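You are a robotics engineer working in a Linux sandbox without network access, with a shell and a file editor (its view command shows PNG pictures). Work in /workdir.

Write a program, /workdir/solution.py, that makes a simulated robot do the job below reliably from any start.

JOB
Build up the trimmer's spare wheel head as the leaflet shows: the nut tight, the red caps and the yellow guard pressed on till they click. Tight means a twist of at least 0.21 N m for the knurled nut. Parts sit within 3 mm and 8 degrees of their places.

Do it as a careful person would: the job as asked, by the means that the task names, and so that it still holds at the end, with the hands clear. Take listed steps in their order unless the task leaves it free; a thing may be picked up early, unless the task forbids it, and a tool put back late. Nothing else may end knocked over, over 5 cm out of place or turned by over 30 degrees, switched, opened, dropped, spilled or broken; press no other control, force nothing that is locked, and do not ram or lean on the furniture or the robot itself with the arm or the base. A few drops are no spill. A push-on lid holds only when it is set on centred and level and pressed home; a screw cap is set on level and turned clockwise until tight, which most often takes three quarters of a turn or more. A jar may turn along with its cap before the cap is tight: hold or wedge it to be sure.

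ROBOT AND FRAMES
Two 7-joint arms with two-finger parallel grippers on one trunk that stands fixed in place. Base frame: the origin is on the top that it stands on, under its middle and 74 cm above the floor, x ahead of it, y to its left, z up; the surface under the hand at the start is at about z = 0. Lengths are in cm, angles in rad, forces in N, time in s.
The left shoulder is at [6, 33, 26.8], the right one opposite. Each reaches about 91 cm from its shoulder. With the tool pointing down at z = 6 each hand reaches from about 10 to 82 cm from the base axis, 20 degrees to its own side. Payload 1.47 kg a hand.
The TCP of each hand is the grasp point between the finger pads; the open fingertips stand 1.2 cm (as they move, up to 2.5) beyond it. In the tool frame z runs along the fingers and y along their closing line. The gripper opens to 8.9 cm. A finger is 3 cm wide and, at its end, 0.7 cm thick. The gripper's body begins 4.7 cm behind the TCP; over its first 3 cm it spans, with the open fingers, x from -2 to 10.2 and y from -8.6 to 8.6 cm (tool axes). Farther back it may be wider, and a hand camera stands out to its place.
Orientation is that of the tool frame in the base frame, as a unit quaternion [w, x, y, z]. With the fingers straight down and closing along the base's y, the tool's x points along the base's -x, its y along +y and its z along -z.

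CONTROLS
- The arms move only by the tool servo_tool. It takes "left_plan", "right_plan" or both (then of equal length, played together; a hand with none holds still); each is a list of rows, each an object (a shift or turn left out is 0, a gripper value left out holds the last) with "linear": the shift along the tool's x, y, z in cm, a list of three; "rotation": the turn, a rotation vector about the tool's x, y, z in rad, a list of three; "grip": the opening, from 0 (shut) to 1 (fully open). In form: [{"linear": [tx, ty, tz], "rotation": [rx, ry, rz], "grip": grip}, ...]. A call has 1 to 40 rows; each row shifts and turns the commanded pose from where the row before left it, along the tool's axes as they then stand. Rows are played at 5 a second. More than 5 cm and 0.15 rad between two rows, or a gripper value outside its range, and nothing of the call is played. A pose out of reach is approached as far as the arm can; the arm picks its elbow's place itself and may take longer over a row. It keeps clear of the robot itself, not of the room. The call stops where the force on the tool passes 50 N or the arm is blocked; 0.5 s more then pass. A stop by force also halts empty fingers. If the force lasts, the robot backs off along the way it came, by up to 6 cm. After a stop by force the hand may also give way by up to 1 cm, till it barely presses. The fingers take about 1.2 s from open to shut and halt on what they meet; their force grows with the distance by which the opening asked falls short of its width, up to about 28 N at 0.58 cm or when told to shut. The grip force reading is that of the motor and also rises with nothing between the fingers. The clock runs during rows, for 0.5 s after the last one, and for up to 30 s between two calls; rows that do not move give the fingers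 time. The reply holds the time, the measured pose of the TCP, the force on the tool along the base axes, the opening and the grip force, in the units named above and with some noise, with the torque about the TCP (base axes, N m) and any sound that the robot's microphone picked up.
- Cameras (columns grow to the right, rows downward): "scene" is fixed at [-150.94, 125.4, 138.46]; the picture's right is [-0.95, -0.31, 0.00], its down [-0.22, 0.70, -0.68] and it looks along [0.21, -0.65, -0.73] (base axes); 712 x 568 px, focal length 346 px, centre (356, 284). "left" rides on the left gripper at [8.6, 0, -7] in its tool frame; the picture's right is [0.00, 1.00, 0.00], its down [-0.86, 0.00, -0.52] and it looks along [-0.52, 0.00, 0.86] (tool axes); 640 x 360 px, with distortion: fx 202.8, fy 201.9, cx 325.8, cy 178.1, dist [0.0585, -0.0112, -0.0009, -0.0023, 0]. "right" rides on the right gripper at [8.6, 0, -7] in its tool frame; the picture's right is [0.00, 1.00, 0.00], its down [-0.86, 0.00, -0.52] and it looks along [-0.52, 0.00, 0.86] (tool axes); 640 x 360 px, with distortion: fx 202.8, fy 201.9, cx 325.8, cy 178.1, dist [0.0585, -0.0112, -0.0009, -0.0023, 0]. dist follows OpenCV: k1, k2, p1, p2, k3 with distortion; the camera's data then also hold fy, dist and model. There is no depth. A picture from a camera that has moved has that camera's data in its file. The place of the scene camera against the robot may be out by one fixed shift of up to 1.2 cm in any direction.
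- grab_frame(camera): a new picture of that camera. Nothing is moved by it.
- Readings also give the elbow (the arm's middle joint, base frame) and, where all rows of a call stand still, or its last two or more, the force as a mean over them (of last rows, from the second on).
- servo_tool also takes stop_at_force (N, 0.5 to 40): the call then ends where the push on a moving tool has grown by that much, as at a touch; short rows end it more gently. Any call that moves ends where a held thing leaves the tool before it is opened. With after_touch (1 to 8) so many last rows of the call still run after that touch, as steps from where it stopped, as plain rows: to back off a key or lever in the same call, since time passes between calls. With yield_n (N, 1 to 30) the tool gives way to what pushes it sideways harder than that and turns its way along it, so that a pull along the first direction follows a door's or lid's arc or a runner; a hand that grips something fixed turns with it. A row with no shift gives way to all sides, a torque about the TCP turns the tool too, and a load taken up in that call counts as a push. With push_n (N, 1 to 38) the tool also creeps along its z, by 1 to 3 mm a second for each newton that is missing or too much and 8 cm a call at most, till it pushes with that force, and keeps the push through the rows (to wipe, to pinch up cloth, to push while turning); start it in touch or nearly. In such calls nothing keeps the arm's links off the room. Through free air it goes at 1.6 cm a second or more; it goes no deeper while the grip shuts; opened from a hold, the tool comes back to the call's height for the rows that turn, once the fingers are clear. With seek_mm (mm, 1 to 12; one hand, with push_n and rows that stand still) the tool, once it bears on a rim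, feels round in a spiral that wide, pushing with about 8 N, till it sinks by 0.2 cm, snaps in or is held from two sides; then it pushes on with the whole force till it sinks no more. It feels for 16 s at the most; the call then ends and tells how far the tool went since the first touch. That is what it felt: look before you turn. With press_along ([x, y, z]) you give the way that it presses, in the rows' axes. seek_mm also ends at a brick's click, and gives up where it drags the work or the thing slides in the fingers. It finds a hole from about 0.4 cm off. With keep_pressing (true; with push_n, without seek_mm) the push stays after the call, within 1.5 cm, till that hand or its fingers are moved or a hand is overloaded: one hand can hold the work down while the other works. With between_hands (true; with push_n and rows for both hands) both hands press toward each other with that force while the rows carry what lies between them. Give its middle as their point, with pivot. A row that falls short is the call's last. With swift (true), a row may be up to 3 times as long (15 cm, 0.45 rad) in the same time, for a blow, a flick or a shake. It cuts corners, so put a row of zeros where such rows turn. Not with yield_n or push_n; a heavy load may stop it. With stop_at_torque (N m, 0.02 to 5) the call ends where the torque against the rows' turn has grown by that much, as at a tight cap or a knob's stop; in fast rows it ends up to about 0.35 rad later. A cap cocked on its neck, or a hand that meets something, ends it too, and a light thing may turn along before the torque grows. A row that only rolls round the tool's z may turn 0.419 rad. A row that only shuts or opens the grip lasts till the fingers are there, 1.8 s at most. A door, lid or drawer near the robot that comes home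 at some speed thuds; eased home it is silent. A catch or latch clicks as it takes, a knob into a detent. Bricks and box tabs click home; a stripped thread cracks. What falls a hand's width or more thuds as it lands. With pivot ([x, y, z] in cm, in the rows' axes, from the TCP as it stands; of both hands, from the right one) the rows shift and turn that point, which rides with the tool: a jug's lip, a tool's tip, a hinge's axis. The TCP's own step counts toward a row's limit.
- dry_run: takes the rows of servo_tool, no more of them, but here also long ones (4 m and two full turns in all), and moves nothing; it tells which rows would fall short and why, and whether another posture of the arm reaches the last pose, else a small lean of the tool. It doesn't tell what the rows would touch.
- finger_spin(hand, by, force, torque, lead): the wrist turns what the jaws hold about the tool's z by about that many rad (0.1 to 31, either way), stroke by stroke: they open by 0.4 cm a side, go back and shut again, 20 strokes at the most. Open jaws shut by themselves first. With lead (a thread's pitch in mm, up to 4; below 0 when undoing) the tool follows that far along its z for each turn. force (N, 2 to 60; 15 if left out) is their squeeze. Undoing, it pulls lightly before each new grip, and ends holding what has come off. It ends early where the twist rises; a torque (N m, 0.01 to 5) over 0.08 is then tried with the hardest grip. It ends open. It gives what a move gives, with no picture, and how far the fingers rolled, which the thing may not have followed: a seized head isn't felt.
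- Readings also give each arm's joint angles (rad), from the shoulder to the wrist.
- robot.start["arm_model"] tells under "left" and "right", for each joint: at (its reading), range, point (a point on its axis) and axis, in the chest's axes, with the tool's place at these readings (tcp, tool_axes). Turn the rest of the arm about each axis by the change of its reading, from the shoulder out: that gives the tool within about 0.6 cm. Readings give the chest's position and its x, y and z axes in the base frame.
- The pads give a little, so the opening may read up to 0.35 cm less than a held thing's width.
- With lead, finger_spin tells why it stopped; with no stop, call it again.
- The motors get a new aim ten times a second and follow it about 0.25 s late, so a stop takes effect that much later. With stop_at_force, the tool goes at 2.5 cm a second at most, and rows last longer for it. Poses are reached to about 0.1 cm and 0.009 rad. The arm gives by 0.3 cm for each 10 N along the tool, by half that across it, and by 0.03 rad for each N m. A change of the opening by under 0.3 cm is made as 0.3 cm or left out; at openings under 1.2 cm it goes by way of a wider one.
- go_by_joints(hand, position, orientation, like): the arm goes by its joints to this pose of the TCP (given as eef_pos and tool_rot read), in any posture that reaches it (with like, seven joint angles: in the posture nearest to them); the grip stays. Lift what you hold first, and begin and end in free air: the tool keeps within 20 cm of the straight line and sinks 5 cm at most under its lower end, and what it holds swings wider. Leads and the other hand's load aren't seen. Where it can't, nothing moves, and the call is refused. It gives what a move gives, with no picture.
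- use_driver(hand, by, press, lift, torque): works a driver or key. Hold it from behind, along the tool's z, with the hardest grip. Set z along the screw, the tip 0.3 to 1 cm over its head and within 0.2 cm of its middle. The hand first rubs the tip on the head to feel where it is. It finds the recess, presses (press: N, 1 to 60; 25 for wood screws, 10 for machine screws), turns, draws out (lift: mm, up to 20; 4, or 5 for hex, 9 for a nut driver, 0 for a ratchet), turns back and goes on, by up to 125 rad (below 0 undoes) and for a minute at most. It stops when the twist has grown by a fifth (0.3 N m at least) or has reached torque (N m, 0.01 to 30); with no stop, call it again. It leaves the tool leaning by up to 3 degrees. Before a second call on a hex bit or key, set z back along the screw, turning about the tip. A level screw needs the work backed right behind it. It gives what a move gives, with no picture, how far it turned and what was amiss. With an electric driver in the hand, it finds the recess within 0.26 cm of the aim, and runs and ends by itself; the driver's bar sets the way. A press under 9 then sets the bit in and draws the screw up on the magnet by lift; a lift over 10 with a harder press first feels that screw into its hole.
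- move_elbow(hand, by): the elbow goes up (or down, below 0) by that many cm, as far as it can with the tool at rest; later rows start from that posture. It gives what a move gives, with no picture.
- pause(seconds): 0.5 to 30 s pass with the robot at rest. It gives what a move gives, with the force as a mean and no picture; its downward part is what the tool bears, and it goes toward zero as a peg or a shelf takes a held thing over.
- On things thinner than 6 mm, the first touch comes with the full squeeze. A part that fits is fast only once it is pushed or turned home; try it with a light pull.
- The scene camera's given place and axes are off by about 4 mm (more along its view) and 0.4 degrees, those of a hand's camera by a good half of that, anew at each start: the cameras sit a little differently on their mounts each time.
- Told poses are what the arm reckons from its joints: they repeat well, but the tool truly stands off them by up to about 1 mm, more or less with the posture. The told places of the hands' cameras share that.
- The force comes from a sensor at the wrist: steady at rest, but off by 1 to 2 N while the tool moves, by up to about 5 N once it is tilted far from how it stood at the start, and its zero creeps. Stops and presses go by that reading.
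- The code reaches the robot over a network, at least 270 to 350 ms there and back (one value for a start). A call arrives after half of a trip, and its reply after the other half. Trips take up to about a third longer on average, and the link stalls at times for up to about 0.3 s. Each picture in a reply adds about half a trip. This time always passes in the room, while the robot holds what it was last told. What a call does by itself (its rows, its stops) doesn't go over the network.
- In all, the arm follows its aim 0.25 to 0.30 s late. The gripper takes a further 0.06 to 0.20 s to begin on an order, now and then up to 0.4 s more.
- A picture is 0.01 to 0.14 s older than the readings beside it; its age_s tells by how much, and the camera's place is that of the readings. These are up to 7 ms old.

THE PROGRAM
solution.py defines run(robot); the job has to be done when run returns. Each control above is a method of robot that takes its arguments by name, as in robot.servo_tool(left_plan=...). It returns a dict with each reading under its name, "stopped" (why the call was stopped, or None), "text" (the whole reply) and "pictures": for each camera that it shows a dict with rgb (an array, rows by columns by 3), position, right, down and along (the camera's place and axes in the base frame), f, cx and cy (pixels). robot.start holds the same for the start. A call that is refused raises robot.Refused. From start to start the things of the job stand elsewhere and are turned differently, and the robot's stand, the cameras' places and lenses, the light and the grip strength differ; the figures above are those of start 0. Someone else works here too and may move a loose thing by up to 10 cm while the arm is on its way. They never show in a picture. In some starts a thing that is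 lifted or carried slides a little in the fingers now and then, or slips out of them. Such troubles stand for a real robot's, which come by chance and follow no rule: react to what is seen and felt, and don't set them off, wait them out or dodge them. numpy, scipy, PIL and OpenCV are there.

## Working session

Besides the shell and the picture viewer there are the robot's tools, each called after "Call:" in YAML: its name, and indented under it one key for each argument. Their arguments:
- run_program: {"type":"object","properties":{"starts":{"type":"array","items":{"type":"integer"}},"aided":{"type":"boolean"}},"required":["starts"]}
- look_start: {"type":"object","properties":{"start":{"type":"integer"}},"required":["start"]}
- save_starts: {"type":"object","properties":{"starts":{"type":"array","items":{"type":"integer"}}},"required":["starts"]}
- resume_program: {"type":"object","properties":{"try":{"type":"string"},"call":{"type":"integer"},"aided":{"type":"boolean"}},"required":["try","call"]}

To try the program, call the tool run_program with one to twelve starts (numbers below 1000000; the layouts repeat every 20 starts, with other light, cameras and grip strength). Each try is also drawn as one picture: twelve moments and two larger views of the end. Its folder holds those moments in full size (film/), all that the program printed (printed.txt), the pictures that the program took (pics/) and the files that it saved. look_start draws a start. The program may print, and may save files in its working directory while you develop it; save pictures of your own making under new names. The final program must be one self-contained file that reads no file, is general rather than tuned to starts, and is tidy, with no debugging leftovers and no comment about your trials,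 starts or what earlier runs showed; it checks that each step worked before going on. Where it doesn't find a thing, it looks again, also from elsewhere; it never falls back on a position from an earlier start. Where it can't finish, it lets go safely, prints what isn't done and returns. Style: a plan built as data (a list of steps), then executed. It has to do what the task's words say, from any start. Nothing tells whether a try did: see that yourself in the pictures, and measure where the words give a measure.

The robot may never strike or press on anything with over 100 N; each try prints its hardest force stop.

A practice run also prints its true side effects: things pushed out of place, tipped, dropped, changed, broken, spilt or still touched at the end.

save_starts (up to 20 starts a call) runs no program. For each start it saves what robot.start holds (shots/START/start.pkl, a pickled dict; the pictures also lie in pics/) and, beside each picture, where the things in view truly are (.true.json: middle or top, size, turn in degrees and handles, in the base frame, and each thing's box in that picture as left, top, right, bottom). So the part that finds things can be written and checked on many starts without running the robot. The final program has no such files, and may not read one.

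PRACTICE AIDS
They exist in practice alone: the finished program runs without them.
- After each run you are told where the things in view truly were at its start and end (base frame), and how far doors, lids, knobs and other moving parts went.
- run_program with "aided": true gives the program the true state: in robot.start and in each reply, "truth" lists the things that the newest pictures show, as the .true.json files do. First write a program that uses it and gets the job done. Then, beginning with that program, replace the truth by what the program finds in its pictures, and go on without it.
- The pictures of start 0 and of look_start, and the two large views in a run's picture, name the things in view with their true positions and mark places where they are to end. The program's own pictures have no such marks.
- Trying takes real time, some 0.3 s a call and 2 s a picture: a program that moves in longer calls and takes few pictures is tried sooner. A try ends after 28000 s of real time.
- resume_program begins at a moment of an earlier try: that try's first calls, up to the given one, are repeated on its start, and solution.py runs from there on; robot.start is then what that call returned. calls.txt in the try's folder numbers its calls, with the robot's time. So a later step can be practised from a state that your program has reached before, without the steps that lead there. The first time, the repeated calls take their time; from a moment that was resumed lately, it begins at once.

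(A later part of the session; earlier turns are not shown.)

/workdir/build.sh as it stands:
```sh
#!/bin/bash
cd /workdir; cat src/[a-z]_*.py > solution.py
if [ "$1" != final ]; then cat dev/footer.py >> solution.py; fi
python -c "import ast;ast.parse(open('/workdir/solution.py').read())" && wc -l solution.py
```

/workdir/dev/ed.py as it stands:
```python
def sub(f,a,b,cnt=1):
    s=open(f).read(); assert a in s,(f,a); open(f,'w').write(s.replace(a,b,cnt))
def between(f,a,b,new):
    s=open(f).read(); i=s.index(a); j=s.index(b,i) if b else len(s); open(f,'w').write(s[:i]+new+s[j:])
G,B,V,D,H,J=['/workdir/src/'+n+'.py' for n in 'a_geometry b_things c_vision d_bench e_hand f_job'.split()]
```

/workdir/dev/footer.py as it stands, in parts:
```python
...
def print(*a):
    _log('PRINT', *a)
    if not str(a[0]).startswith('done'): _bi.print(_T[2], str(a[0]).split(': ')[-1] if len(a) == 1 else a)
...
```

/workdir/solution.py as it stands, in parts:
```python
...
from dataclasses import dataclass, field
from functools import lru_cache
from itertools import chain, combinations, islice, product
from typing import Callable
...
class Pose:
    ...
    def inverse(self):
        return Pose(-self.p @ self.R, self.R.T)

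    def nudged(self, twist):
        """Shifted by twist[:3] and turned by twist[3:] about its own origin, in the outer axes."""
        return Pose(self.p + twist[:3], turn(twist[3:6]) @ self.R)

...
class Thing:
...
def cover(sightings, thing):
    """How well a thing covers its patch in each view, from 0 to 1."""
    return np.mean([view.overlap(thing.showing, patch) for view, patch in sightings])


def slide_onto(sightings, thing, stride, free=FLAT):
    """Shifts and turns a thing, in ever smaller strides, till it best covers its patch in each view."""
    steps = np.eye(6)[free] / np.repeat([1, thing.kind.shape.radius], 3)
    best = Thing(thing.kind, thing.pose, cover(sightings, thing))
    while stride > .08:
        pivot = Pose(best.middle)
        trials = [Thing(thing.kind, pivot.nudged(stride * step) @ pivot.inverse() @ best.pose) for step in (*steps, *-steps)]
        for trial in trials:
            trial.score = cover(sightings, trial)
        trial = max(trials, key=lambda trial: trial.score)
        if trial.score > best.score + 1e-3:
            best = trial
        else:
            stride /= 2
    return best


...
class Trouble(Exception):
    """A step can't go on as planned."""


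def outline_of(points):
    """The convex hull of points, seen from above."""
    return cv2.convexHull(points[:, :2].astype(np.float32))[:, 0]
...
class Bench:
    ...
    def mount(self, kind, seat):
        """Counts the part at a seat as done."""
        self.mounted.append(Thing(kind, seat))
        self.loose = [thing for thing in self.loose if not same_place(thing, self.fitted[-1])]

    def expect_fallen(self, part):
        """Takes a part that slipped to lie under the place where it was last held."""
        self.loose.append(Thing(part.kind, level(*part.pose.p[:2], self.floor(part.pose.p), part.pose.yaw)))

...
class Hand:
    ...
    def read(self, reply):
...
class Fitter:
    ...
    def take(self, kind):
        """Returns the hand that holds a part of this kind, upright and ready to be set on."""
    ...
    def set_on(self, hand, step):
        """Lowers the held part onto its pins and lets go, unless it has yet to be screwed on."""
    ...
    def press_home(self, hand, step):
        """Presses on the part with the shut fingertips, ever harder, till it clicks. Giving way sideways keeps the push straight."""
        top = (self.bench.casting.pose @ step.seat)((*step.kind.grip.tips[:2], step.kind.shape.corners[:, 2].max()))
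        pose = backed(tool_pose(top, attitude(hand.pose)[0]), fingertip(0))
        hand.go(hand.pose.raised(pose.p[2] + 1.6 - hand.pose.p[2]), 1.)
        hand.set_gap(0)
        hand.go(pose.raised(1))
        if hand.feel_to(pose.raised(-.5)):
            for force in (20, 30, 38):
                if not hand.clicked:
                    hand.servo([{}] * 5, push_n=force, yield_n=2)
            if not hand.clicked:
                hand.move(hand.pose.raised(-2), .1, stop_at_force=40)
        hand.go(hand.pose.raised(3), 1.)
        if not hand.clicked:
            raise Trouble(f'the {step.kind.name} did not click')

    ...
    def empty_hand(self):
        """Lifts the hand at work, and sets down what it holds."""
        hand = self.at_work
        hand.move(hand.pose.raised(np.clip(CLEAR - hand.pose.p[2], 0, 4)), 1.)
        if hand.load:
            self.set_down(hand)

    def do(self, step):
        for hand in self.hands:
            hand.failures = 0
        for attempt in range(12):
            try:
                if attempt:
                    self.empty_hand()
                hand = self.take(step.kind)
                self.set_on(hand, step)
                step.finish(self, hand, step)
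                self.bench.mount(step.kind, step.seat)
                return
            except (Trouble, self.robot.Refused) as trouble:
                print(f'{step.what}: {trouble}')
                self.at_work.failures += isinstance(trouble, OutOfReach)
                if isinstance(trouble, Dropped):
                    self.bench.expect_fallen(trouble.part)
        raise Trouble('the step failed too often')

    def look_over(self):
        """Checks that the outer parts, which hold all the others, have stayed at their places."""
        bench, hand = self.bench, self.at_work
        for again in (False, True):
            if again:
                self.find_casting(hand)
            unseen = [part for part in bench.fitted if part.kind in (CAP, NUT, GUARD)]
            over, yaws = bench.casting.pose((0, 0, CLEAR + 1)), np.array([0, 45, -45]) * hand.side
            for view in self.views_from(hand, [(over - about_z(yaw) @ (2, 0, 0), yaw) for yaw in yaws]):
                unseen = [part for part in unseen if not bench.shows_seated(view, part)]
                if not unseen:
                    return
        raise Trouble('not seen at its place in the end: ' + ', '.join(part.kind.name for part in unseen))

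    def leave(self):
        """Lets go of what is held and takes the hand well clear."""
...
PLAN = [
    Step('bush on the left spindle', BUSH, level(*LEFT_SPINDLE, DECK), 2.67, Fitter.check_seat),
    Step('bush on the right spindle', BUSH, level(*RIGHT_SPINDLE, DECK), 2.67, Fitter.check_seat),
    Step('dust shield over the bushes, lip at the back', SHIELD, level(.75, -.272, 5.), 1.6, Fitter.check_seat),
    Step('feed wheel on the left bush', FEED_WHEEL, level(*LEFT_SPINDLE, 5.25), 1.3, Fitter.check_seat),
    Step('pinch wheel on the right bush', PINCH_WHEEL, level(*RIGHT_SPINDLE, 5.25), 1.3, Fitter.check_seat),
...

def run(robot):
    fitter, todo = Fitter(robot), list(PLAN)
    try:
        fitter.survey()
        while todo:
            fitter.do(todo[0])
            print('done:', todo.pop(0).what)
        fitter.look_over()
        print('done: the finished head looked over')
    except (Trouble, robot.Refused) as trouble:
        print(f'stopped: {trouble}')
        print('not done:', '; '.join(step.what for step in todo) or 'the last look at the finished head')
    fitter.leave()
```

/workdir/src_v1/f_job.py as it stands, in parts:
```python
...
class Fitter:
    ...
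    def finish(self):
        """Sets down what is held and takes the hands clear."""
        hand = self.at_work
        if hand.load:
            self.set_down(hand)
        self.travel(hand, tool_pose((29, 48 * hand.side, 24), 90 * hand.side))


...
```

```bash
cd /workdir; grep -E "refit check_seat|PRINT" runs/033_start164/log.txt | sed -E 's/ +/ /g; s/d \[.*\] sup/sup/' | cut -c1-120 | tail -9; ./build.sh final; python - <<'E'
import ast,re,collections
s=open('/workdir/solution.py').read(); t=ast.parse(s)
names=[n.name for n in ast.walk(t) if isinstance(n,(ast.FunctionDef,ast.ClassDef))]
names+=[x.id for n in t.body if isinstance(n,ast.Assign) for tg in n.targets for x in ast.walk(tg) if isinstance(x,ast.Name)]
names+=[a.asname or a.name for n in t.body if isinstance(n,(ast.Import,ast.ImportFrom)) for a in n.names]
print('unused:',[n for n in set(names) if len(re.findall(r'\b'+n+r'\b',s))<2 and not n.startswith('__')])
print('long lines:',collections.Counter(len(l)//10*10 for l in s.split('\n') if len(l)>120))
E
grep -n -i -E "open\(|truth|pickle|json|sleep|debug|trial[^s ,.]|start [0-9]|earlier|run [0-9]|todo:" solution.py; grep -n "print(" solution.py; grep -n "#" solution.py | grep -v -- "----" | cut -c1-170
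```

```text
[ 49 937.9] refit check_seat <spindle cap [33.195 8.677 6.334] y0.3 t0.1 s1.00> sup0.20 fill [0.67]
[ 49 937.9] refit check_seat <spindle cap [33.22 5.223 6.733] y0.3 t0.2 s1.00> sup0.17 fill [0.43]
[ 49 937.9] refit check_seat <knurled nut [27.403 6.617 6.148] y0.3 t0.3 s1.00> sup0.09 fill [0.65]
[ 49 937.9] refit check_seat <finger guarsup0.23 fill [0.9]
[ 57 945.7] refit check_seat <spindle cap [32.315 9.683 6.738] y5.4 t1.0 s1.00> sup0.67 fill [1.0]
[ 57 945.7] refit check_seat <spindle cap [32.636 6.256 6.714] y5.4 t0.6 s1.00> sup0.70 fill [0.99]
[ 57 945.7] refit check_seat <knurled nut [26.72 7.133 6.324] y5.4 t0.8 s1.00> sup0.64 fill [0.87]
[ 57 945.7] refit check_seat <finger guarsup0.71 fill [0.95]
[ 57 945.7] PRINT done: the finished head looked over
1692 solution.py
unused: ['run']
long lines: Counter({120: 29, 130: 8, 140: 1})
644:            trial.score = cover(sightings, trial)
645:        trial = max(trials, key=lambda trial: trial.score)
1654:        def lower_and_open():
1684:        while todo:
1630:                print(f'{step.what}: {trouble}')
1663:                print(f'on leaving: {trouble}')
1686:            print('done:', todo.pop(0).what)
1688:        print('done: the finished head looked over')
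1690:        print(f'stopped: {trouble}')
1691:        print('not done:', '; '.join(step.what for step in todo) or 'the last look at the finished head')
230:# Middle and spread of each colour, as the logarithms of red and of blue over green, less the bench's.
252:    shade: tuple = (0, 9)                           # the range of its brightness, with the bench's as 1
254:    falls: list = field(default_factory=list)       # the other ways it can come to rest, as rotations
403:        blueness = (tint - camera.bench_tint) @ (-1, 1) + .035 * np.log(self.shade + .01)      # shadows are bluish
407:        self.colour[self.coloured(['grey']) & (cv2.dilate(warm, np.ones((11, 11))) > 0)] = HIDDEN       # blurred borders
580:    best, jolts = fit_from(0.), .5 * np.eye(9)[[2, 6, 7]]       # jolted out of a fit to the wrong ones of the parallel edges
753:        self.mounted = []       # the parts that are done, placed in the casting's frame
754:        self.refuted = []       # readings that a close look did not bear out
755:        self.doubted = []       # readings on which a grasp failed
917:        height, lean = (.6, 15) if part.kind is SHIELD else (.25, 6)        # the shield tips till a wheel weighs on it
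1006:        self.load = None        # the part in the fingers, placed in the tool's frame
1007:        self.rest_pitch = 0.    # the tool's pitch at which that part is to be set down
1008:        self.least_gap = 0.     # below this opening the part is gone
1010:        self.failures = 0       # how often it could not reach the place of the present step
1164:ROOM = [(.8, .8), (.6, .45), (.4, .25), (.25, .1)]       # slack of each finger and margin around the hand, roomiest first
1166:RUN_UP = {SHIELD: 20, NUT: 10}      # flat parts that lie upside down are taken at this pitch, to be tipped the farther
1174:    rest_pitch: float           # the tool's pitch at which the part is to be set down
1175:    ready: bool = False         # whether the part can be set on as it is held
1227:HOVER = 7.8         # the height of a part's underside just over the spindles
1228:CLEAR = 13.5        # the height of the TCP well over the finished head
1235:    seat: Pose              # the part's place on the casting
1236:    depth: float            # how far it goes onto its pins
1237:    finish: Callable        # what makes it fast and checks it, once it is set on
1245:        self.missed = []        # the poses of grasps that failed
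```

```bash
cd /workdir && rm -rf src_v7 && cp -r src src_v7 && cat > /tmp/e.py <<'E'
exec(open('/workdir/dev/ed.py').read())
sub(G,"from functools import lru_cache\n","from functools import lru_cache, partial\n")
sub(V,'''        trials = [Thing(thing.kind, pivot.nudged(stride * step) @ pivot.inverse() @ best.pose) for step in (*steps, *-steps)]
        for trial in trials:
            trial.score = cover(sightings, trial)
        trial = max(trials, key=lambda trial: trial.score)
        if trial.score > best.score + 1e-3:
            best = trial
''','''        guesses = [Thing(thing.kind, pivot.nudged(stride * step) @ pivot.inverse() @ best.pose) for step in (*steps, *-steps)]
        for guess in guesses:
            guess.score = cover(sightings, guess)
        guess = max(guesses, key=lambda guess: guess.score)
        if guess.score > best.score + 1e-3:
            best = guess
''')
sub(J,'''        self.missed = []        # the poses of grasps that failed
''','''        self.missed = []        # the poses of grasps that failed
        self.setbacks = (Trouble, robot.Refused, *UNREADABLE)
''')
sub(D,'''    """A step can't go on as planned."""
''','''    """A step can't go on as planned."""


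UNREADABLE = (ValueError, ArithmeticError, cv2.error)       # what comes of a picture that makes no sense
''')
between(J,"    def do(self, step):","    def look_over(self):",'''    def do(self, step):
        hand = self.take(step.kind)
        self.set_on(hand, step)
        step.finish(self, hand, step)
        self.bench.mount(step.kind, step.seat)

    def persist(self, what, action, attempts):
        """Repeats an action till it works, emptying the hand after each setback."""
        for hand in self.hands:
            hand.failures = 0
        for attempt in range(attempts):
            try:
                if attempt:
                    self.empty_hand()
                action()
                print(f'done: {what}')
                return
            except self.setbacks as trouble:
                print(f'{what}: {trouble}')
                self.at_work.failures += isinstance(trouble, OutOfReach)
                if isinstance(trouble, Dropped):
                    self.bench.expect_fallen(trouble.part)
        raise Trouble(f'too many setbacks with the {what}')

''')
sub(J,'''            except (Trouble, self.robot.Refused) as trouble:
                print(f'on leaving''','''            except self.setbacks as trouble:
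                print(f'on leaving''')
between(J,"def run(robot):",None,'''def run(robot):
    fitter = Fitter(robot)
    todo = [('look round the bench', fitter.survey, 3),
            *[(step.what, partial(fitter.do, step), 12) for step in PLAN],
            ('last look at the finished head', fitter.look_over, 1)]
    try:
        while todo:
            fitter.persist(*todo[0])
            todo.pop(0)
    except Trouble as trouble:
        print(f'stopped: {trouble}')
        print('not done:', '; '.join(what for what, _, _ in todo))
    fitter.leave()
''')
sub(J,'''        """Presses on the part with the shut fingertips, ever harder, till it clicks. Giving way sideways keeps the push straight."""''','''        """Presses on the part with the shut fingertips, ever harder and giving way sideways, till it clicks."""''')
E
python /tmp/e.py && ./build.sh final && python -c "
import solution; print(len(solution.PLAN))" && sed -n '/^    def empty_hand/,$p' solution.py; md5sum solution.py; rm -rf __pycache__
```

```text
1701 solution.py
10
    def empty_hand(self):
        """Lifts the hand at work, and sets down what it holds."""
        hand = self.at_work
        hand.move(hand.pose.raised(np.clip(CLEAR - hand.pose.p[2], 0, 4)), 1.)
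        if hand.load:
            self.set_down(hand)

    def do(self, step):
        hand = self.take(step.kind)
        self.set_on(hand, step)
        step.finish(self, hand, step)
        self.bench.mount(step.kind, step.seat)

    def persist(self, what, action, attempts):
        """Repeats an action till it works, emptying the hand after each setback."""
        for hand in self.hands:
            hand.failures = 0
        for attempt in range(attempts):
            try:
                if attempt:
                    self.empty_hand()
                action()
                print(f'done: {what}')
                return
            except self.setbacks as trouble:
                print(f'{what}: {trouble}')
                self.at_work.failures += isinstance(trouble, OutOfReach)
                if isinstance(trouble, Dropped):
                    self.bench.expect_fallen(trouble.part)
        raise Trouble(f'too many setbacks with the {what}')

    def look_over(self):
        """Checks that the outer parts, which hold all the others, have stayed at their places."""
        bench, hand = self.bench, self.at_work
        for again in (False, True):
            if again:
                self.find_casting(hand)
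            unseen = [part for part in bench.fitted if part.kind in (CAP, NUT, GUARD)]
            over, yaws = bench.casting.pose((0, 0, CLEAR + 1)), np.array([0, 45, -45]) * hand.side
            for view in self.views_from(hand, [(over - about_z(yaw) @ (2, 0, 0), yaw) for yaw in yaws]):
                unseen = [part for part in unseen if not bench.shows_seated(view, part)]
                if not unseen:
                    return
        raise Trouble('not seen at its place in the end: ' + ', '.join(part.kind.name for part in unseen))

    def leave(self):
        """Lets go of what is held and takes the hand well clear."""
        hand = self.at_work

        def lower_and_open():
            if hand.load:
                hand.feel_to(hand.pose.raised(-hand.held.foot - .5), .4)
                self.let_go(hand, hand.held.foot)

        for action in (self.empty_hand, lower_and_open, lambda: hand.move(hand.pose.raised(26 - hand.pose.p[2]))):
            try:
                action()
            except self.setbacks as trouble:
                print(f'on leaving: {trouble}')


PLAN = [
    Step('bush on the left spindle', BUSH, level(*LEFT_SPINDLE, DECK), 2.67, Fitter.check_seat),
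    Step('bush on the right spindle', BUSH, level(*RIGHT_SPINDLE, DECK), 2.67, Fitter.check_seat),
    Step('dust shield over the bushes, lip at the back', SHIELD, level(.75, -.272, 5.), 1.6, Fitter.check_seat),
    Step('feed wheel on the left bush', FEED_WHEEL, level(*LEFT_SPINDLE, 5.25), 1.3, Fitter.check_seat),
    Step('pinch wheel on the right bush', PINCH_WHEEL, level(*RIGHT_SPINDLE, 5.25), 1.3, Fitter.check_seat),
    Step('red cap pressed on the left spindle', CAP, level(*LEFT_SPINDLE, 6.6), .67, Fitter.press_home),
    Step('red cap pressed on the right spindle', CAP, level(*RIGHT_SPINDLE, 6.6), .67, Fitter.press_home),
    Step('edge guide on stud and dowel, point to the wheels', GUIDE, level(-4.66, -.57, DECK), 1.17, Fitter.check_seat),
    Step('knurled nut tight on the stud', NUT, level(*STUD, 6.2), 0, Fitter.screw_tight),
    Step('yellow guard pressed on the rear pins', GUARD, level(3.17, 0, DECK), .92, Fitter.press_home),
]


def run(robot):
    fitter = Fitter(robot)
    todo = [('look round the bench', fitter.survey, 3),
            *[(step.what, partial(fitter.do, step), 12) for step in PLAN],
            ('last look at the finished head', fitter.look_over, 1)]
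    try:
        while todo:
            fitter.persist(*todo[0])
            todo.pop(0)
    except Trouble as trouble:
        print(f'stopped: {trouble}')
        print('not done:', '; '.join(what for what, _, _ in todo))
    fitter.leave()
74068c89db49a2fdfc3cd33cc36d7dd7  solution.py
```

Call:
run_program:
  starts: [1006,2007,3008,4009,5010,6012,7013,8015,9016,10017,11018,12019]

```text
start 1006: the program ran to its end; ended at 863 s after 433 calls; force stops 0; side effects: none; picture: runs/034_start1006/film.png
truly, at the start (base frame, cm): flanged bush middle [34.7, -18.0, 1.9], turned 31.0 degrees; dust shield middle [37.6, 31.2, 2.6], turned -95.0 degrees; spare feed wheel middle [28.1, -14.8, 1.5], turned -165.0 degrees; spare pinch wheel middle [30.6, -25.9, 1.5], turned 102.0 degrees; edge guide middle [26.1, 34.5, 1.7], turned 129.0 degrees; spindle cap middle [26.4, -19.7, 1.7], turned 148.0 degrees; knurled nut middle [25.6, -27.0, 1.7], turned -111.0 degrees; finger guard middle [34.5, 41.0, 3.1], turned 24.0 degrees; wheel head leaflet middle [57.9, 8.2, 13.3], turned -87.0 degrees; head casting middle [33.0, 7.0, 3.7], turned -90.0 degrees; wheel board middle [29.0, -21.0, 0.5], turned -88.0 degrees; guard board middle [32.3, 36.1, 0.8], turned -95.0 degrees
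truly, at the end (base frame, cm): dust shield middle [33.7, 6.8, 6.0], turned -90.0 degrees; spare feed wheel middle [32.9, 8.5, 5.9], turned 62.0 degrees; spare pinch wheel middle [33.0, 5.0, 5.9], turned 153.0 degrees; edge guide middle [28.4, 6.4, 5.4], turned -90.0 degrees; spindle cap middle [33.0, 5.0, 7.4], turned 156.0 degrees; spindle cap middle [33.0, 8.5, 7.4], turned 65.0 degrees; knurled nut middle [27.2, 6.4, 7.0], turned -70.0 degrees; finger guard middle [36.2, 7.0, 6.8], turned -90.0 degrees; head casting middle [33.0, 7.0, 3.7], turned -90.0 degrees; wheel head leaflet middle [57.9, 8.2, 13.3], turned -87.0 degrees; wheel board middle [29.0, -21.0, 0.5], turned -88.0 degrees; guard board middle [32.3, 36.1, 0.8], turned -95.0 degrees
done: look round the bench
done: bush on the left spindle
done: bush on the right spindle
done: dust shield over the bushes, lip at the back
done: feed wheel on the left bush
done: pinch wheel on the right bush
done: red cap pressed on the left spindle
done: red cap pressed on the right spindle
done: edge guide on stud and dowel, point to the wheels
done: knurled nut tight on the stud
done: yellow guard pressed on the rear pins
done: last look at the finished head

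start 2007: the program ran to its end; ended at 699 s after 329 calls; force stops 0; side effects: none; picture: runs/034_start2007/film.png
truly, at the start (base frame, cm): flanged bush middle [33.6, -18.9, 1.9], turned -109.0 degrees; dust shield middle [37.7, 31.0, 2.6], turned -90.0 degrees; spare feed wheel middle [29.8, -26.3, 1.5], turned 163.0 degrees; spare pinch wheel middle [28.5, -20.6, 1.5], turned -55.0 degrees; spindle cap middle [38.5, -19.8, 1.7], turned 107.0 degrees; spindle cap middle [31.7, 33.5, 1.7], turned -120.0 degrees; knurled nut middle [37.9, -26.2, 1.7], turned -3.0 degrees; finger guard middle [36.7, 41.7, 3.1], turned -90.0 degrees; wheel head leaflet middle [59.6, 8.1, 13.3], turned -89.0 degrees; head casting middle [33.0, 7.0, 3.7], turned -90.0 degrees; wheel board middle [33.5, -24.5, 0.5], turned -105.0 degrees; guard board middle [32.0, 35.5, 0.8], turned -90.0 degrees
truly, at the end (base frame, cm): dust shield middle [33.7, 6.8, 6.0], turned -90.0 degrees; spare feed wheel middle [33.0, 8.5, 5.9], turned -3.0 degrees; spare pinch wheel middle [32.9, 5.0, 5.9], turned 6.0 degrees; edge guide middle [28.4, 6.5, 5.4], turned -91.0 degrees; spindle cap middle [33.0, 8.5, 7.4], turned 152.0 degrees; spindle cap middle [33.0, 5.0, 7.4], turned -166.0 degrees; knurled nut middle [27.2, 6.4, 7.0], turned -4.0 degrees; finger guard middle [36.2, 7.0, 6.8], turned -90.0 degrees; head casting middle [33.0, 7.0, 3.7], turned -90.0 degrees; wheel head leaflet middle [59.6, 8.1, 13.3], turned -89.0 degrees; wheel board middle [33.5, -24.5, 0.5], turned -105.0 degrees; guard board middle [32.0, 35.5, 0.8], turned -90.0 degrees
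done: look round the bench
done: bush on the left spindle
done: bush on the right spindle
done: dust shield over the bushes, lip at the back
feed wheel on the left bush: no feed wheel was where it had been seen
done: feed wheel on the left bush
done: pinch wheel on the right bush
done: red cap pressed on the left spindle
done: red cap pressed on the right spindle
done: edge guide on stud and dowel, point to the wheels
done: knurled nut tight on the stud
done: yellow guard pressed on the rear pins
done: last look at the finished head

start 3008: the program ran to its end; ended at 751 s after 352 calls; force stops 0; side effects: none; picture: runs/034_start3008/film.png
truly, at the start (base frame, cm): flanged bush middle [30.2, 24.4, 1.9], turned 12.0 degrees; flanged bush middle [36.4, -26.8, 1.9], turned -11.0 degrees; dust shield middle [37.3, 29.3, 2.6], turned -103.0 degrees; spare feed wheel middle [38.8, -20.9, 1.5], turned 20.0 degrees; spare pinch wheel middle [31.0, -27.3, 1.5], turned 180.0 degrees; edge guide middle [25.4, 33.1, 1.7], turned -15.0 degrees; spindle cap middle [33.3, -15.8, 1.7], turned -64.0 degrees; knurled nut middle [28.3, -16.6, 1.7], turned -90.0 degrees; finger guard middle [33.0, 39.0, 3.1], turned -109.0 degrees; head casting middle [33.0, 7.0, 3.7], turned -90.0 degrees; wheel head leaflet middle [59.6, 2.1, 13.3], turned -90.0 degrees; guard board middle [32.7, 34.9, 0.8], turned -103.0 degrees; wheel board middle [33.5, -20.8, 0.5], turned -84.0 degrees
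truly, at the end (base frame, cm): dust shield middle [33.7, 6.8, 6.0], turned -90.0 degrees; spare feed wheel middle [33.0, 8.5, 5.9], turned -86.0 degrees; spare pinch wheel middle [33.0, 5.1, 5.9], turned -84.0 degrees; edge guide middle [28.3, 6.4, 5.4], turned -93.0 degrees; spindle cap middle [33.0, 8.4, 7.4], turned -50.0 degrees; spindle cap middle [33.0, 5.0, 7.4], turned -149.0 degrees; knurled nut middle [27.2, 6.4, 7.0], turned -121.0 degrees; finger guard middle [36.2, 7.0, 6.8], turned -90.0 degrees; head casting middle [33.0, 7.0, 3.7], turned -90.0 degrees; wheel head leaflet middle [59.6, 2.1, 13.3], turned -90.0 degrees; wheel board middle [33.5, -20.8, 0.5], turned -84.0 degrees; guard board middle [32.7, 34.9, 0.8], turned -103.0 degrees
done: look round the bench
done: bush on the left spindle
done: bush on the right spindle
done: dust shield over the bushes, lip at the back
done: feed wheel on the left bush
done: pinch wheel on the right bush
done: red cap pressed on the left spindle
done: red cap pressed on the right spindle
edge guide on stud and dowel, point to the wheels: the edge guide slipped out of the fingers
done: edge guide on stud and dowel, point to the wheels
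done: knurled nut tight on the stud
done: yellow guard pressed on the rear pins
done: last look at the finished head

start 4009: the program ran to its end; ended at 847 s after 431 calls; force stops 0; side effects: none; picture: runs/034_start4009/film.png
truly, at the start (base frame, cm): flanged bush middle [38.6, -31.3, 1.9], turned -169.0 degrees; dust shield middle [29.5, 31.6, 1.9], turned -135.0 degrees; spare feed wheel middle [32.1, -38.3, 1.5], turned 45.0 degrees; spare pinch wheel middle [26.9, -25.6, 1.5], turned 118.0 degrees; spindle cap middle [34.1, -26.5, 1.7], turned 34.0 degrees; spindle cap middle [32.7, 24.1, 1.7], turned -62.0 degrees; knurled nut middle [38.4, -35.9, 1.7], turned -87.0 degrees; finger guard middle [37.8, 30.0, 3.1], turned -94.0 degrees; wheel board middle [33.0, -31.5, 0.5], turned -93.0 degrees; wheel head leaflet middle [57.7, -7.4, 13.3], turned -87.0 degrees; head casting middle [33.0, -3.0, 3.7], turned -90.0 degrees; guard board middle [32.7, 24.1, 0.8], turned -94.0 degrees
truly, at the end (base frame, cm): dust shield middle [33.7, -3.2, 6.0], turned -90.0 degrees; spare feed wheel middle [33.0, -1.5, 5.9], turned -65.0 degrees; spare pinch wheel middle [32.9, -4.9, 5.9], turned -119.0 degrees; edge guide middle [28.3, -3.6, 5.4], turned -90.0 degrees; spindle cap middle [33.0, -1.5, 7.4], turned 125.0 degrees; spindle cap middle [33.0, -5.0, 7.4], turned -75.0 degrees; knurled nut middle [27.2, -3.6, 7.0], turned -68.0 degrees; finger guard middle [36.2, -3.0, 6.8], turned -90.0 degrees; head casting middle [33.0, -3.0, 3.7], turned -90.0 degrees; wheel board middle [33.0, -31.5, 0.5], turned -93.0 degrees; wheel head leaflet middle [57.7, -7.4, 13.3], turned -87.0 degrees; guard board middle [32.7, 24.1, 0.8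], turned -94.0 degrees
done: look round the bench
bush on the left spindle: the flanged bush slipped out of the fingers
done: bush on the left spindle
bush on the right spindle: the flanged bush slipped out of the fingers
done: bush on the right spindle
done: dust shield over the bushes, lip at the back
feed wheel on the left bush: the feed wheel slipped out of the fingers
feed wheel on the left bush: the feed wheel slipped out of the fingers
feed wheel on the left bush: the feed wheel slipped out of the fingers
done: feed wheel on the left bush
pinch wheel on the right bush: the pinch wheel slipped out of the fingers
done: pinch wheel on the right bush
done: red cap pressed on the left spindle
done: red cap pressed on the right spindle
done: edge guide on stud and dowel, point to the wheels
done: knurled nut tight on the stud
done: yellow guard pressed on the rear pins
done: last look at the finished head

start 5010: the program ran to its end; ended at 776 s after 367 calls; force stops 0; side effects: none; picture: runs/034_start5010/film.png
truly, at the start (base frame, cm): flanged bush middle [18.4, 20.2, 1.9], turned 60.0 degrees; flanged bush middle [29.9, -33.2, 1.9], turned -101.0 degrees; dust shield middle [32.9, 28.0, 2.6], turned -86.0 degrees; spare feed wheel middle [20.5, -24.9, 1.5], turned -153.0 degrees; spare pinch wheel middle [27.5, -24.6, 1.5], turned 165.0 degrees; edge guide middle [22.3, 28.0, 1.7], turned -123.0 degrees; spindle cap middle [20.7, -31.4, 1.7], turned -49.0 degrees; spindle cap middle [22.2, 34.3, 1.7], turned -178.0 degrees; knurled nut middle [26.1, -29.9, 1.7], turned -139.0 degrees; finger guard middle [31.7, 36.7, 3.1], turned -90.0 degrees; wheel head leaflet middle [53.0, 1.4, 13.3], turned -86.0 degrees; head casting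 middle [28.0, 2.0, 3.7], turned -90.0 degrees; wheel board middle [25.3, -25.6, 0.5], turned -101.0 degrees; guard board middle [27.0, 30.5, 0.8], turned -90.0 degrees
truly, at the end (base frame, cm): dust shield middle [28.7, 1.8, 6.0], turned -90.0 degrees; spare feed wheel middle [27.9, 3.5, 5.9], turned 70.0 degrees; spare pinch wheel middle [28.0, 0.0, 5.9], turned 168.0 degrees; edge guide middle [23.3, 1.5, 5.4], turned -90.0 degrees; spindle cap middle [28.0, 3.5, 7.4], turned -18.0 degrees; spindle cap middle [28.0, 0.0, 7.4], turned 101.0 degrees; knurled nut middle [22.2, 1.4, 7.0], turned -95.0 degrees; finger guard middle [31.2, 2.0, 6.8], turned -90.0 degrees; head casting middle [28.0, 2.0, 3.7], turned -90.0 degrees; wheel head leaflet middle [53.0, 1.4, 13.3], turned -86.0 degrees; wheel board middle [25.3, -25.6, 0.5], turned -101.0 degrees; guard board middle [27.0, 30.5, 0.8], turned -90.0 degrees
done: look round the bench
done: bush on the left spindle
done: bush on the right spindle
done: dust shield over the bushes, lip at the back
done: feed wheel on the left bush
done: pinch wheel on the right bush
done: red cap pressed on the left spindle
done: red cap pressed on the right spindle
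done: edge guide on stud and dowel, point to the wheels
done: knurled nut tight on the stud
done: yellow guard pressed on the rear pins
done: last look at the finished head

start 6012: the program ran to its end; ended at 831 s after 415 calls; force stops 0; side effects: none; picture: runs/034_start6012/film.png
truly, at the start (base frame, cm): flanged bush middle [24.4, 21.9, 1.9], turned 135.0 degrees; flanged bush middle [36.5, -25.0, 1.9], turned -13.0 degrees; dust shield middle [37.7, 23.6, 2.6], turned -95.0 degrees; spare feed wheel middle [29.6, -32.5, 1.5], turned 157.0 degrees; spare pinch wheel middle [31.4, -22.7, 1.5], turned 75.0 degrees; edge guide middle [26.4, 27.6, 1.7], turned -95.0 degrees; spindle cap middle [31.3, -26.9, 1.7], turned 50.0 degrees; spindle cap middle [32.2, 24.5, 1.7], turned -44.0 degrees; knurled nut middle [26.0, -22.4, 1.7], turned 103.0 degrees; finger guard middle [32.8, 33.6, 3.1], turned 54.0 degrees; head casting middle [33.0, 2.0, 3.7], turned -90.0 degrees; wheel head leaflet middle [58.0, 1.8, 13.3], turned -93.0 degrees; wheel board middle [31.1, -25.7, 0.5], turned -101.0 degrees; guard board middle [32.3, 28.6, 0.8], turned -95.0 degrees
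truly, at the end (base frame, cm): dust shield middle [33.7, 1.7, 6.0], turned -90.0 degrees; spare feed wheel middle [33.0, 3.4, 5.9], turned 100.0 degrees; spare pinch wheel middle [33.0, 0.0, 5.9], turned 166.0 degrees; edge guide middle [28.4, 1.4, 5.4], turned -90.0 degrees; spindle cap middle [33.0, 0.0, 7.4], turned 64.0 degrees; spindle cap middle [33.0, 3.4, 7.4], turned -36.0 degrees; knurled nut middle [27.2, 1.4, 7.0], turned 91.0 degrees; finger guard middle [36.2, 2.0, 6.8], turned -90.0 degrees; head casting middle [33.0, 2.0, 3.7], turned -90.0 degrees; wheel head leaflet middle [58.0, 1.8, 13.3], turned -93.0 degrees; wheel board middle [31.1, -25.7, 0.5], turned -101.0 degrees; guard board middle [32.3, 28.6, 0.8], turned -95.0 degrees
done: look round the bench
done: bush on the left spindle
done: bush on the right spindle
done: dust shield over the bushes, lip at the back
done: feed wheel on the left bush
done: pinch wheel on the right bush
done: red cap pressed on the left spindle
done: red cap pressed on the right spindle
edge guide on stud and dowel, point to the wheels: the fingers met something on the way to the edge guide
done: edge guide on stud and dowel, point to the wheels
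done: knurled nut tight on the stud
done: yellow guard pressed on the rear pins
done: last look at the finished head

start 7013: the program ran to its end; ended at 728 s after 345 calls; force stops 0; side effects: none; picture: runs/034_start7013/film.png
truly, at the start (base frame, cm): flanged bush middle [33.4, 9.8, 1.0], turned 147.0 degrees; flanged bush middle [30.3, -37.1, 1.9], turned -64.0 degrees; dust shield middle [32.7, 21.0, 2.6], turned -90.0 degrees; spare feed wheel middle [22.0, -37.1, 1.5], turned 49.0 degrees; spare pinch wheel middle [31.0, -25.6, 1.5], turned -72.0 degrees; edge guide middle [23.3, 20.6, 1.7], turned -60.0 degrees; spindle cap middle [21.7, -28.7, 1.7], turned -140.0 degrees; spindle cap middle [20.5, 31.5, 1.7], turned -90.0 degrees; knurled nut middle [32.4, -30.9, 1.7], turned -86.0 degrees; finger guard middle [28.7, 31.1, 3.1], turned 123.0 degrees; wheel head leaflet middle [52.7, -8.4, 13.3], turned -90.0 degrees; wheel board middle [27.6, -33.0, 0.5], turned -72.0 degrees; head casting middle [28.0, -3.0, 3.7], turned -90.0 degrees; guard board middle [27.0, 25.5, 0.8], turned -90.0 degrees
truly, at the end (base frame, cm): dust shield middle [28.8, -3.3, 6.0], turned -90.0 degrees; spare feed wheel middle [28.0, -1.6, 5.9], turned 153.0 degrees; spare pinch wheel middle [28.0, -5.0, 5.9], turned 2.0 degrees; edge guide middle [23.3, -3.6, 5.4], turned -90.0 degrees; spindle cap middle [28.0, -5.0, 7.4], turned -111.0 degrees; spindle cap middle [28.0, -1.5, 7.4], turned -163.0 degrees; knurled nut middle [22.2, -3.6, 7.0], turned -100.0 degrees; finger guard middle [31.2, -3.0, 6.8], turned -90.0 degrees; head casting middle [28.0, -3.0, 3.7], turned -90.0 degrees; wheel board middle [27.6, -33.0, 0.5], turned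 -72.0 degrees; wheel head leaflet middle [52.7, -8.4, 13.3], turned -90.0 degrees; guard board middle [27.0, 25.5, 0.8], turned -90.0 degrees
done: look round the bench
done: bush on the left spindle
done: bush on the right spindle
done: dust shield over the bushes, lip at the back
done: feed wheel on the left bush
done: pinch wheel on the right bush
done: red cap pressed on the left spindle
done: red cap pressed on the right spindle
done: edge guide on stud and dowel, point to the wheels
done: knurled nut tight on the stud
done: yellow guard pressed on the rear pins
done: last look at the finished head

start 8015: the program ran to its end; ended at 779 s after 355 calls; force stops 0; side effects: none; picture: runs/034_start8015/film.png
truly, at the start (base frame, cm): flanged bush middle [45.9, 9.5, 1.0], turned 13.0 degrees; flanged bush middle [26.0, -28.8, 1.9], turned -45.0 degrees; dust shield middle [37.8, 24.2, 2.4], turned 13.0 degrees; spare feed wheel middle [33.6, -37.1, 1.5], turned -174.0 degrees; spare pinch wheel middle [38.8, -28.3, 1.5], turned -117.0 degrees; edge guide middle [29.4, 24.4, 1.7], turned 67.0 degrees; spindle cap middle [35.9, -31.9, 1.7], turned 24.0 degrees; spindle cap middle [31.2, 31.4, 1.7], turned 65.0 degrees; knurled nut middle [31.7, -26.6, 1.7], turned 11.0 degrees; finger guard middle [37.2, 31.5, 3.1], turned -83.0 degrees; wheel head leaflet middle [58.3, -4.8, 13.3], turned -90.0 degrees; wheel board middle [31.2, -31.2, 0.5], turned -117.0 degrees; head casting middle [33.0, -3.0, 3.7], turned -90.0 degrees; guard board middle [33.3, 24.7, 0.8], turned -83.0 degrees
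truly, at the end (base frame, cm): dust shield middle [33.7, -3.2, 6.0], turned -90.0 degrees; spare feed wheel middle [33.0, -1.5, 5.9], turned 114.0 degrees; spare pinch wheel middle [33.0, -4.9, 5.9], turned -82.0 degrees; edge guide middle [28.4, -3.6, 5.4], turned -90.0 degrees; spindle cap middle [33.0, -1.5, 7.4], turned 23.0 degrees; spindle cap middle [33.0, -5.0, 7.4], turned 49.0 degrees; knurled nut middle [27.2, -3.6, 7.0], turned -1.0 degrees; finger guard middle [36.2, -3.0, 6.8], turned -90.0 degrees; head casting middle [33.0, -3.0, 3.7], turned -90.0 degrees; wheel board middle [31.2, -31.2, 0.5], turned -117.0 degrees; wheel head leaflet middle [58.3, -4.8, 13.3], turned -90.0 degrees; guard board middle [33.3, 24.7, 0.8], turned -83.0 degrees
done: look round the bench
done: bush on the left spindle
done: bush on the right spindle
done: dust shield over the bushes, lip at the back
done: feed wheel on the left bush
done: pinch wheel on the right bush
done: red cap pressed on the left spindle
done: red cap pressed on the right spindle
done: edge guide on stud and dowel, point to the wheels
done: knurled nut tight on the stud
done: yellow guard pressed on the rear pins
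done: last look at the finished head

start 9016: the program ran to its end; ended at 783 s after 375 calls; force stops 0; side effects: none; picture: runs/034_start9016/film.png
truly, at the start (base frame, cm): flanged bush middle [31.5, 14.3, 0.8], turned 12.0 degrees; flanged bush middle [29.8, -26.2, 1.9], turned 125.0 degrees; dust shield middle [32.1, 23.6, 2.6], turned -93.0 degrees; spare feed wheel middle [26.6, -32.9, 1.5], turned -83.0 degrees; spare pinch wheel middle [33.1, -20.9, 1.5], turned 92.0 degrees; edge guide middle [20.7, 27.2, 1.7], turned -93.0 degrees; spindle cap middle [23.1, -20.3, 1.7], turned -83.0 degrees; spindle cap middle [25.5, 30.9, 1.7], turned -139.0 degrees; knurled nut middle [28.0, -21.0, 1.7], turned -179.0 degrees; finger guard middle [31.6, 34.3, 3.1], turned -93.0 degrees; wheel head leaflet middle [54.2, -2.4, 13.3], turned -89.0 degrees; wheel board middle [30.4, -26.4, 0.5], turned -83.0 degrees; head casting middle [28.0, 2.0, 3.7], turned -90.0 degrees; guard board middle [26.6, 28.4, 0.8], turned -93.0 degrees
truly, at the end (base frame, cm): dust shield middle [28.7, 1.8, 6.0], turned -90.0 degrees; spare feed wheel middle [28.0, 3.5, 5.9], turned 127.0 degrees; spare pinch wheel middle [28.0, 0.0, 5.9], turned 150.0 degrees; edge guide middle [23.4, 1.5, 5.4], turned -89.0 degrees; spindle cap middle [28.0, 3.5, 7.4], turned -54.0 degrees; spindle cap middle [28.0, 0.0, 7.4], turned 116.0 degrees; knurled nut middle [22.2, 1.4, 7.0], turned 178.0 degrees; finger guard middle [31.2, 2.0, 6.8], turned -90.0 degrees; head casting middle [28.0, 2.0, 3.7], turned -90.0 degrees; wheel board middle [30.4, -26.4, 0.5], turned -83.0 degrees; wheel head leaflet middle [54.2, -2.4, 13.3], turned -89.0 degrees; guard board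 middle [26.6, 28.4, 0.8], turned -93.0 degrees
done: look round the bench
done: bush on the left spindle
done: bush on the right spindle
dust shield over the bushes, lip at the back: the dust shield slipped out of the fingers
done: dust shield over the bushes, lip at the back
done: feed wheel on the left bush
done: pinch wheel on the right bush
done: red cap pressed on the left spindle
done: red cap pressed on the right spindle
done: edge guide on stud and dowel, point to the wheels
done: knurled nut tight on the stud
done: yellow guard pressed on the rear pins
done: last look at the finished head

start 10017: the program ran to its end; ended at 731 s after 356 calls; force stops 0; side effects: none; picture: runs/034_start10017/film.png
truly, at the start (base frame, cm): flanged bush middle [38.5, -20.9, 1.9], turned 78.0 degrees; dust shield middle [37.7, 31.0, 2.6], turned -90.0 degrees; spare feed wheel middle [38.5, -27.6, 1.5], turned 179.0 degrees; spare pinch wheel middle [25.8, -19.6, 1.5], turned 45.0 degrees; edge guide middle [26.1, 34.1, 1.7], turned -90.0 degrees; spindle cap middle [25.5, -14.5, 1.7], turned -90.0 degrees; spindle cap middle [32.2, 31.4, 1.7], turned -153.0 degrees; knurled nut middle [32.3, -26.1, 1.7], turned -14.0 degrees; finger guard middle [33.1, 39.9, 3.1], turned -89.0 degrees; head casting middle [33.0, 7.0, 3.7], turned -90.0 degrees; wheel board middle [32.0, -21.5, 0.5], turned -90.0 degrees; wheel head leaflet middle [58.4, 3.5, 13.3], turned -93.0 degrees; guard board middle [32.0, 35.6, 0.8], turned -90.0 degrees
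truly, at the end (base frame, cm): dust shield middle [33.7, 6.8, 6.0], turned -89.0 degrees; spare feed wheel middle [33.0, 8.5, 5.9], turned 60.0 degrees; spare pinch wheel middle [33.0, 5.0, 5.9], turned 106.0 degrees; edge guide middle [28.4, 6.4, 5.4], turned -90.0 degrees; spindle cap middle [33.0, 8.5, 7.4], turned 1.0 degrees; spindle cap middle [33.0, 5.0, 7.4], turned -167.0 degrees; knurled nut middle [27.2, 6.4, 7.0], turned -29.0 degrees; finger guard middle [36.2, 7.0, 6.8], turned -90.0 degrees; head casting middle [33.0, 7.0, 3.7], turned -90.0 degrees; wheel head leaflet middle [58.4, 3.5, 13.3], turned -93.0 degrees; wheel board middle [32.0, -21.5, 0.5], turned -90.0 degrees; guard board middle [32.0, 35.6, 0.8], turned -90.0 degrees
done: look round the bench
bush on the left spindle: the flanged bush was not between the fingers
done: bush on the left spindle
done: bush on the right spindle
done: dust shield over the bushes, lip at the back
done: feed wheel on the left bush
done: pinch wheel on the right bush
done: red cap pressed on the left spindle
done: red cap pressed on the right spindle
done: edge guide on stud and dowel, point to the wheels
done: knurled nut tight on the stud
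done: yellow guard pressed on the rear pins
done: last look at the finished head

start 11018: the program ran to its end; ended at 764 s after 364 calls; force stops 0; side effects: none; picture: runs/034_start11018/film.png
truly, at the start (base frame, cm): flanged bush middle [40.8, 34.3, 0.8], turned 58.0 degrees; flanged bush middle [22.9, -33.1, 1.9], turned -96.0 degrees; dust shield middle [33.0, 24.4, 2.6], turned -87.0 degrees; spare feed wheel middle [20.3, -25.9, 1.5], turned 173.0 degrees; spare pinch wheel middle [32.5, -20.5, 1.5], turned -90.0 degrees; edge guide middle [25.3, 28.4, 1.7], turned -148.0 degrees; spindle cap middle [26.2, -27.3, 1.7], turned 154.0 degrees; spindle cap middle [20.3, 34.4, 1.7], turned -87.0 degrees; knurled nut middle [33.6, -26.3, 1.7], turned 84.0 degrees; finger guard middle [31.4, 35.1, 3.1], turned -87.0 degrees; wheel head leaflet middle [53.4, 4.4, 13.3], turned -87.0 degrees; head casting middle [28.0, 2.0, 3.7], turned -90.0 degrees; guard board middle [27.0, 28.7, 0.8], turned -87.0 degrees; wheel board middle [27.0, -26.5, 0.5], turned -90.0 degrees
truly, at the end (base frame, cm): dust shield middle [28.7, 1.8, 6.0], turned -90.0 degrees; spare feed wheel middle [27.9, 3.5, 5.9], turned 65.0 degrees; spare pinch wheel middle [28.0, 0.0, 5.9], turned -30.0 degrees; edge guide middle [23.4, 1.5, 5.4], turned -90.0 degrees; spindle cap middle [28.0, 0.0, 7.4], turned 170.0 degrees; spindle cap middle [28.0, 3.5, 7.4], turned -162.0 degrees; knurled nut middle [22.2, 1.4, 7.0], turned 81.0 degrees; finger guard middle [31.2, 2.0, 6.8], turned -90.0 degrees; head casting middle [28.0, 2.0, 3.7], turned -90.0 degrees; wheel board middle [27.0, -26.5, 0.5], turned -90.0 degrees; wheel head leaflet middle [53.4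, 4.4, 13.3], turned -87.0 degrees; guard board middle [27.0, 28.7, 0.8], turned -87.0 degrees
done: look round the bench
done: bush on the left spindle
done: bush on the right spindle
done: dust shield over the bushes, lip at the back
done: feed wheel on the left bush
done: pinch wheel on the right bush
done: red cap pressed on the left spindle
done: red cap pressed on the right spindle
done: edge guide on stud and dowel, point to the wheels
done: knurled nut tight on the stud
done: yellow guard pressed on the rear pins
done: last look at the finished head

start 12019: the program ran to its end; ended at 748 s after 346 calls; force stops 0; side effects: none; picture: runs/034_start12019/film.png
truly, at the start (base frame, cm): flanged bush middle [25.2, -26.5, 1.9], turned -83.0 degrees; dust shield middle [37.9, 30.4, 2.6], turned 125.0 degrees; spare feed wheel middle [37.7, -25.4, 1.5], turned 10.0 degrees; spare pinch wheel middle [32.5, -19.0, 1.5], turned -78.0 degrees; edge guide middle [25.2, 34.4, 1.7], turned 35.0 degrees; spindle cap middle [25.8, -16.1, 1.7], turned -99.0 degrees; spindle cap middle [30.8, 33.6, 1.7], turned -77.0 degrees; knurled nut middle [37.3, -19.2, 1.7], turned 8.0 degrees; finger guard middle [33.8, 42.0, 3.1], turned -117.0 degrees; head casting middle [33.0, 7.0, 3.7], turned -90.0 degrees; wheel head leaflet middle [57.4, 10.6, 13.3], turned -91.0 degrees; wheel board middle [31.2, -24.0, 0.5], turned -99.0 degrees; guard board middle [32.0, 35.9, 0.8], turned -100.0 degrees
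truly, at the end (base frame, cm): dust shield middle [33.7, 6.7, 6.0], turned -90.0 degrees; spare feed wheel middle [33.0, 8.5, 5.9], turned -99.0 degrees; spare pinch wheel middle [33.0, 5.1, 5.9], turned -19.0 degrees; edge guide middle [28.3, 6.4, 5.4], turned -90.0 degrees; spindle cap middle [33.0, 5.0, 7.4], turned -126.0 degrees; spindle cap middle [33.0, 8.5, 7.4], turned -106.0 degrees; knurled nut middle [27.2, 6.4, 7.0], turned -22.0 degrees; finger guard middle [36.2, 7.0, 6.8], turned -90.0 degrees; head casting middle [33.0, 7.0, 3.7], turned -90.0 degrees; wheel head leaflet middle [57.4, 10.6, 13.3], turned -91.0 degrees; wheel board middle [31.2, -24.0, 0.5], turned -99.0 degrees; guard board middle [32.0, 35.9, 0.8], turned -100.0 degrees
done: look round the bench
done: bush on the left spindle
done: bush on the right spindle
done: dust shield over the bushes, lip at the back
done: feed wheel on the left bush
done: pinch wheel on the right bush
done: red cap pressed on the left spindle
done: red cap pressed on the right spindle
done: edge guide on stud and dowel, point to the wheels
done: knurled nut tight on the stud
done: yellow guard pressed on the rear pins
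done: last look at the finished head
```

```bash
cd /workdir && md5sum solution.py && wc -l solution.py && ls runs | tail -15
```

```text
74068c89db49a2fdfc3cd33cc36d7dd7  solution.py
1701 solution.py
032_start214
032_start234
033_start164
034_start10017
034_start1006
034_start11018
034_start12019
034_start2007
034_start3008
034_start4009
034_start5010
034_start6012
034_start7013
034_start8015
034_start9016
```

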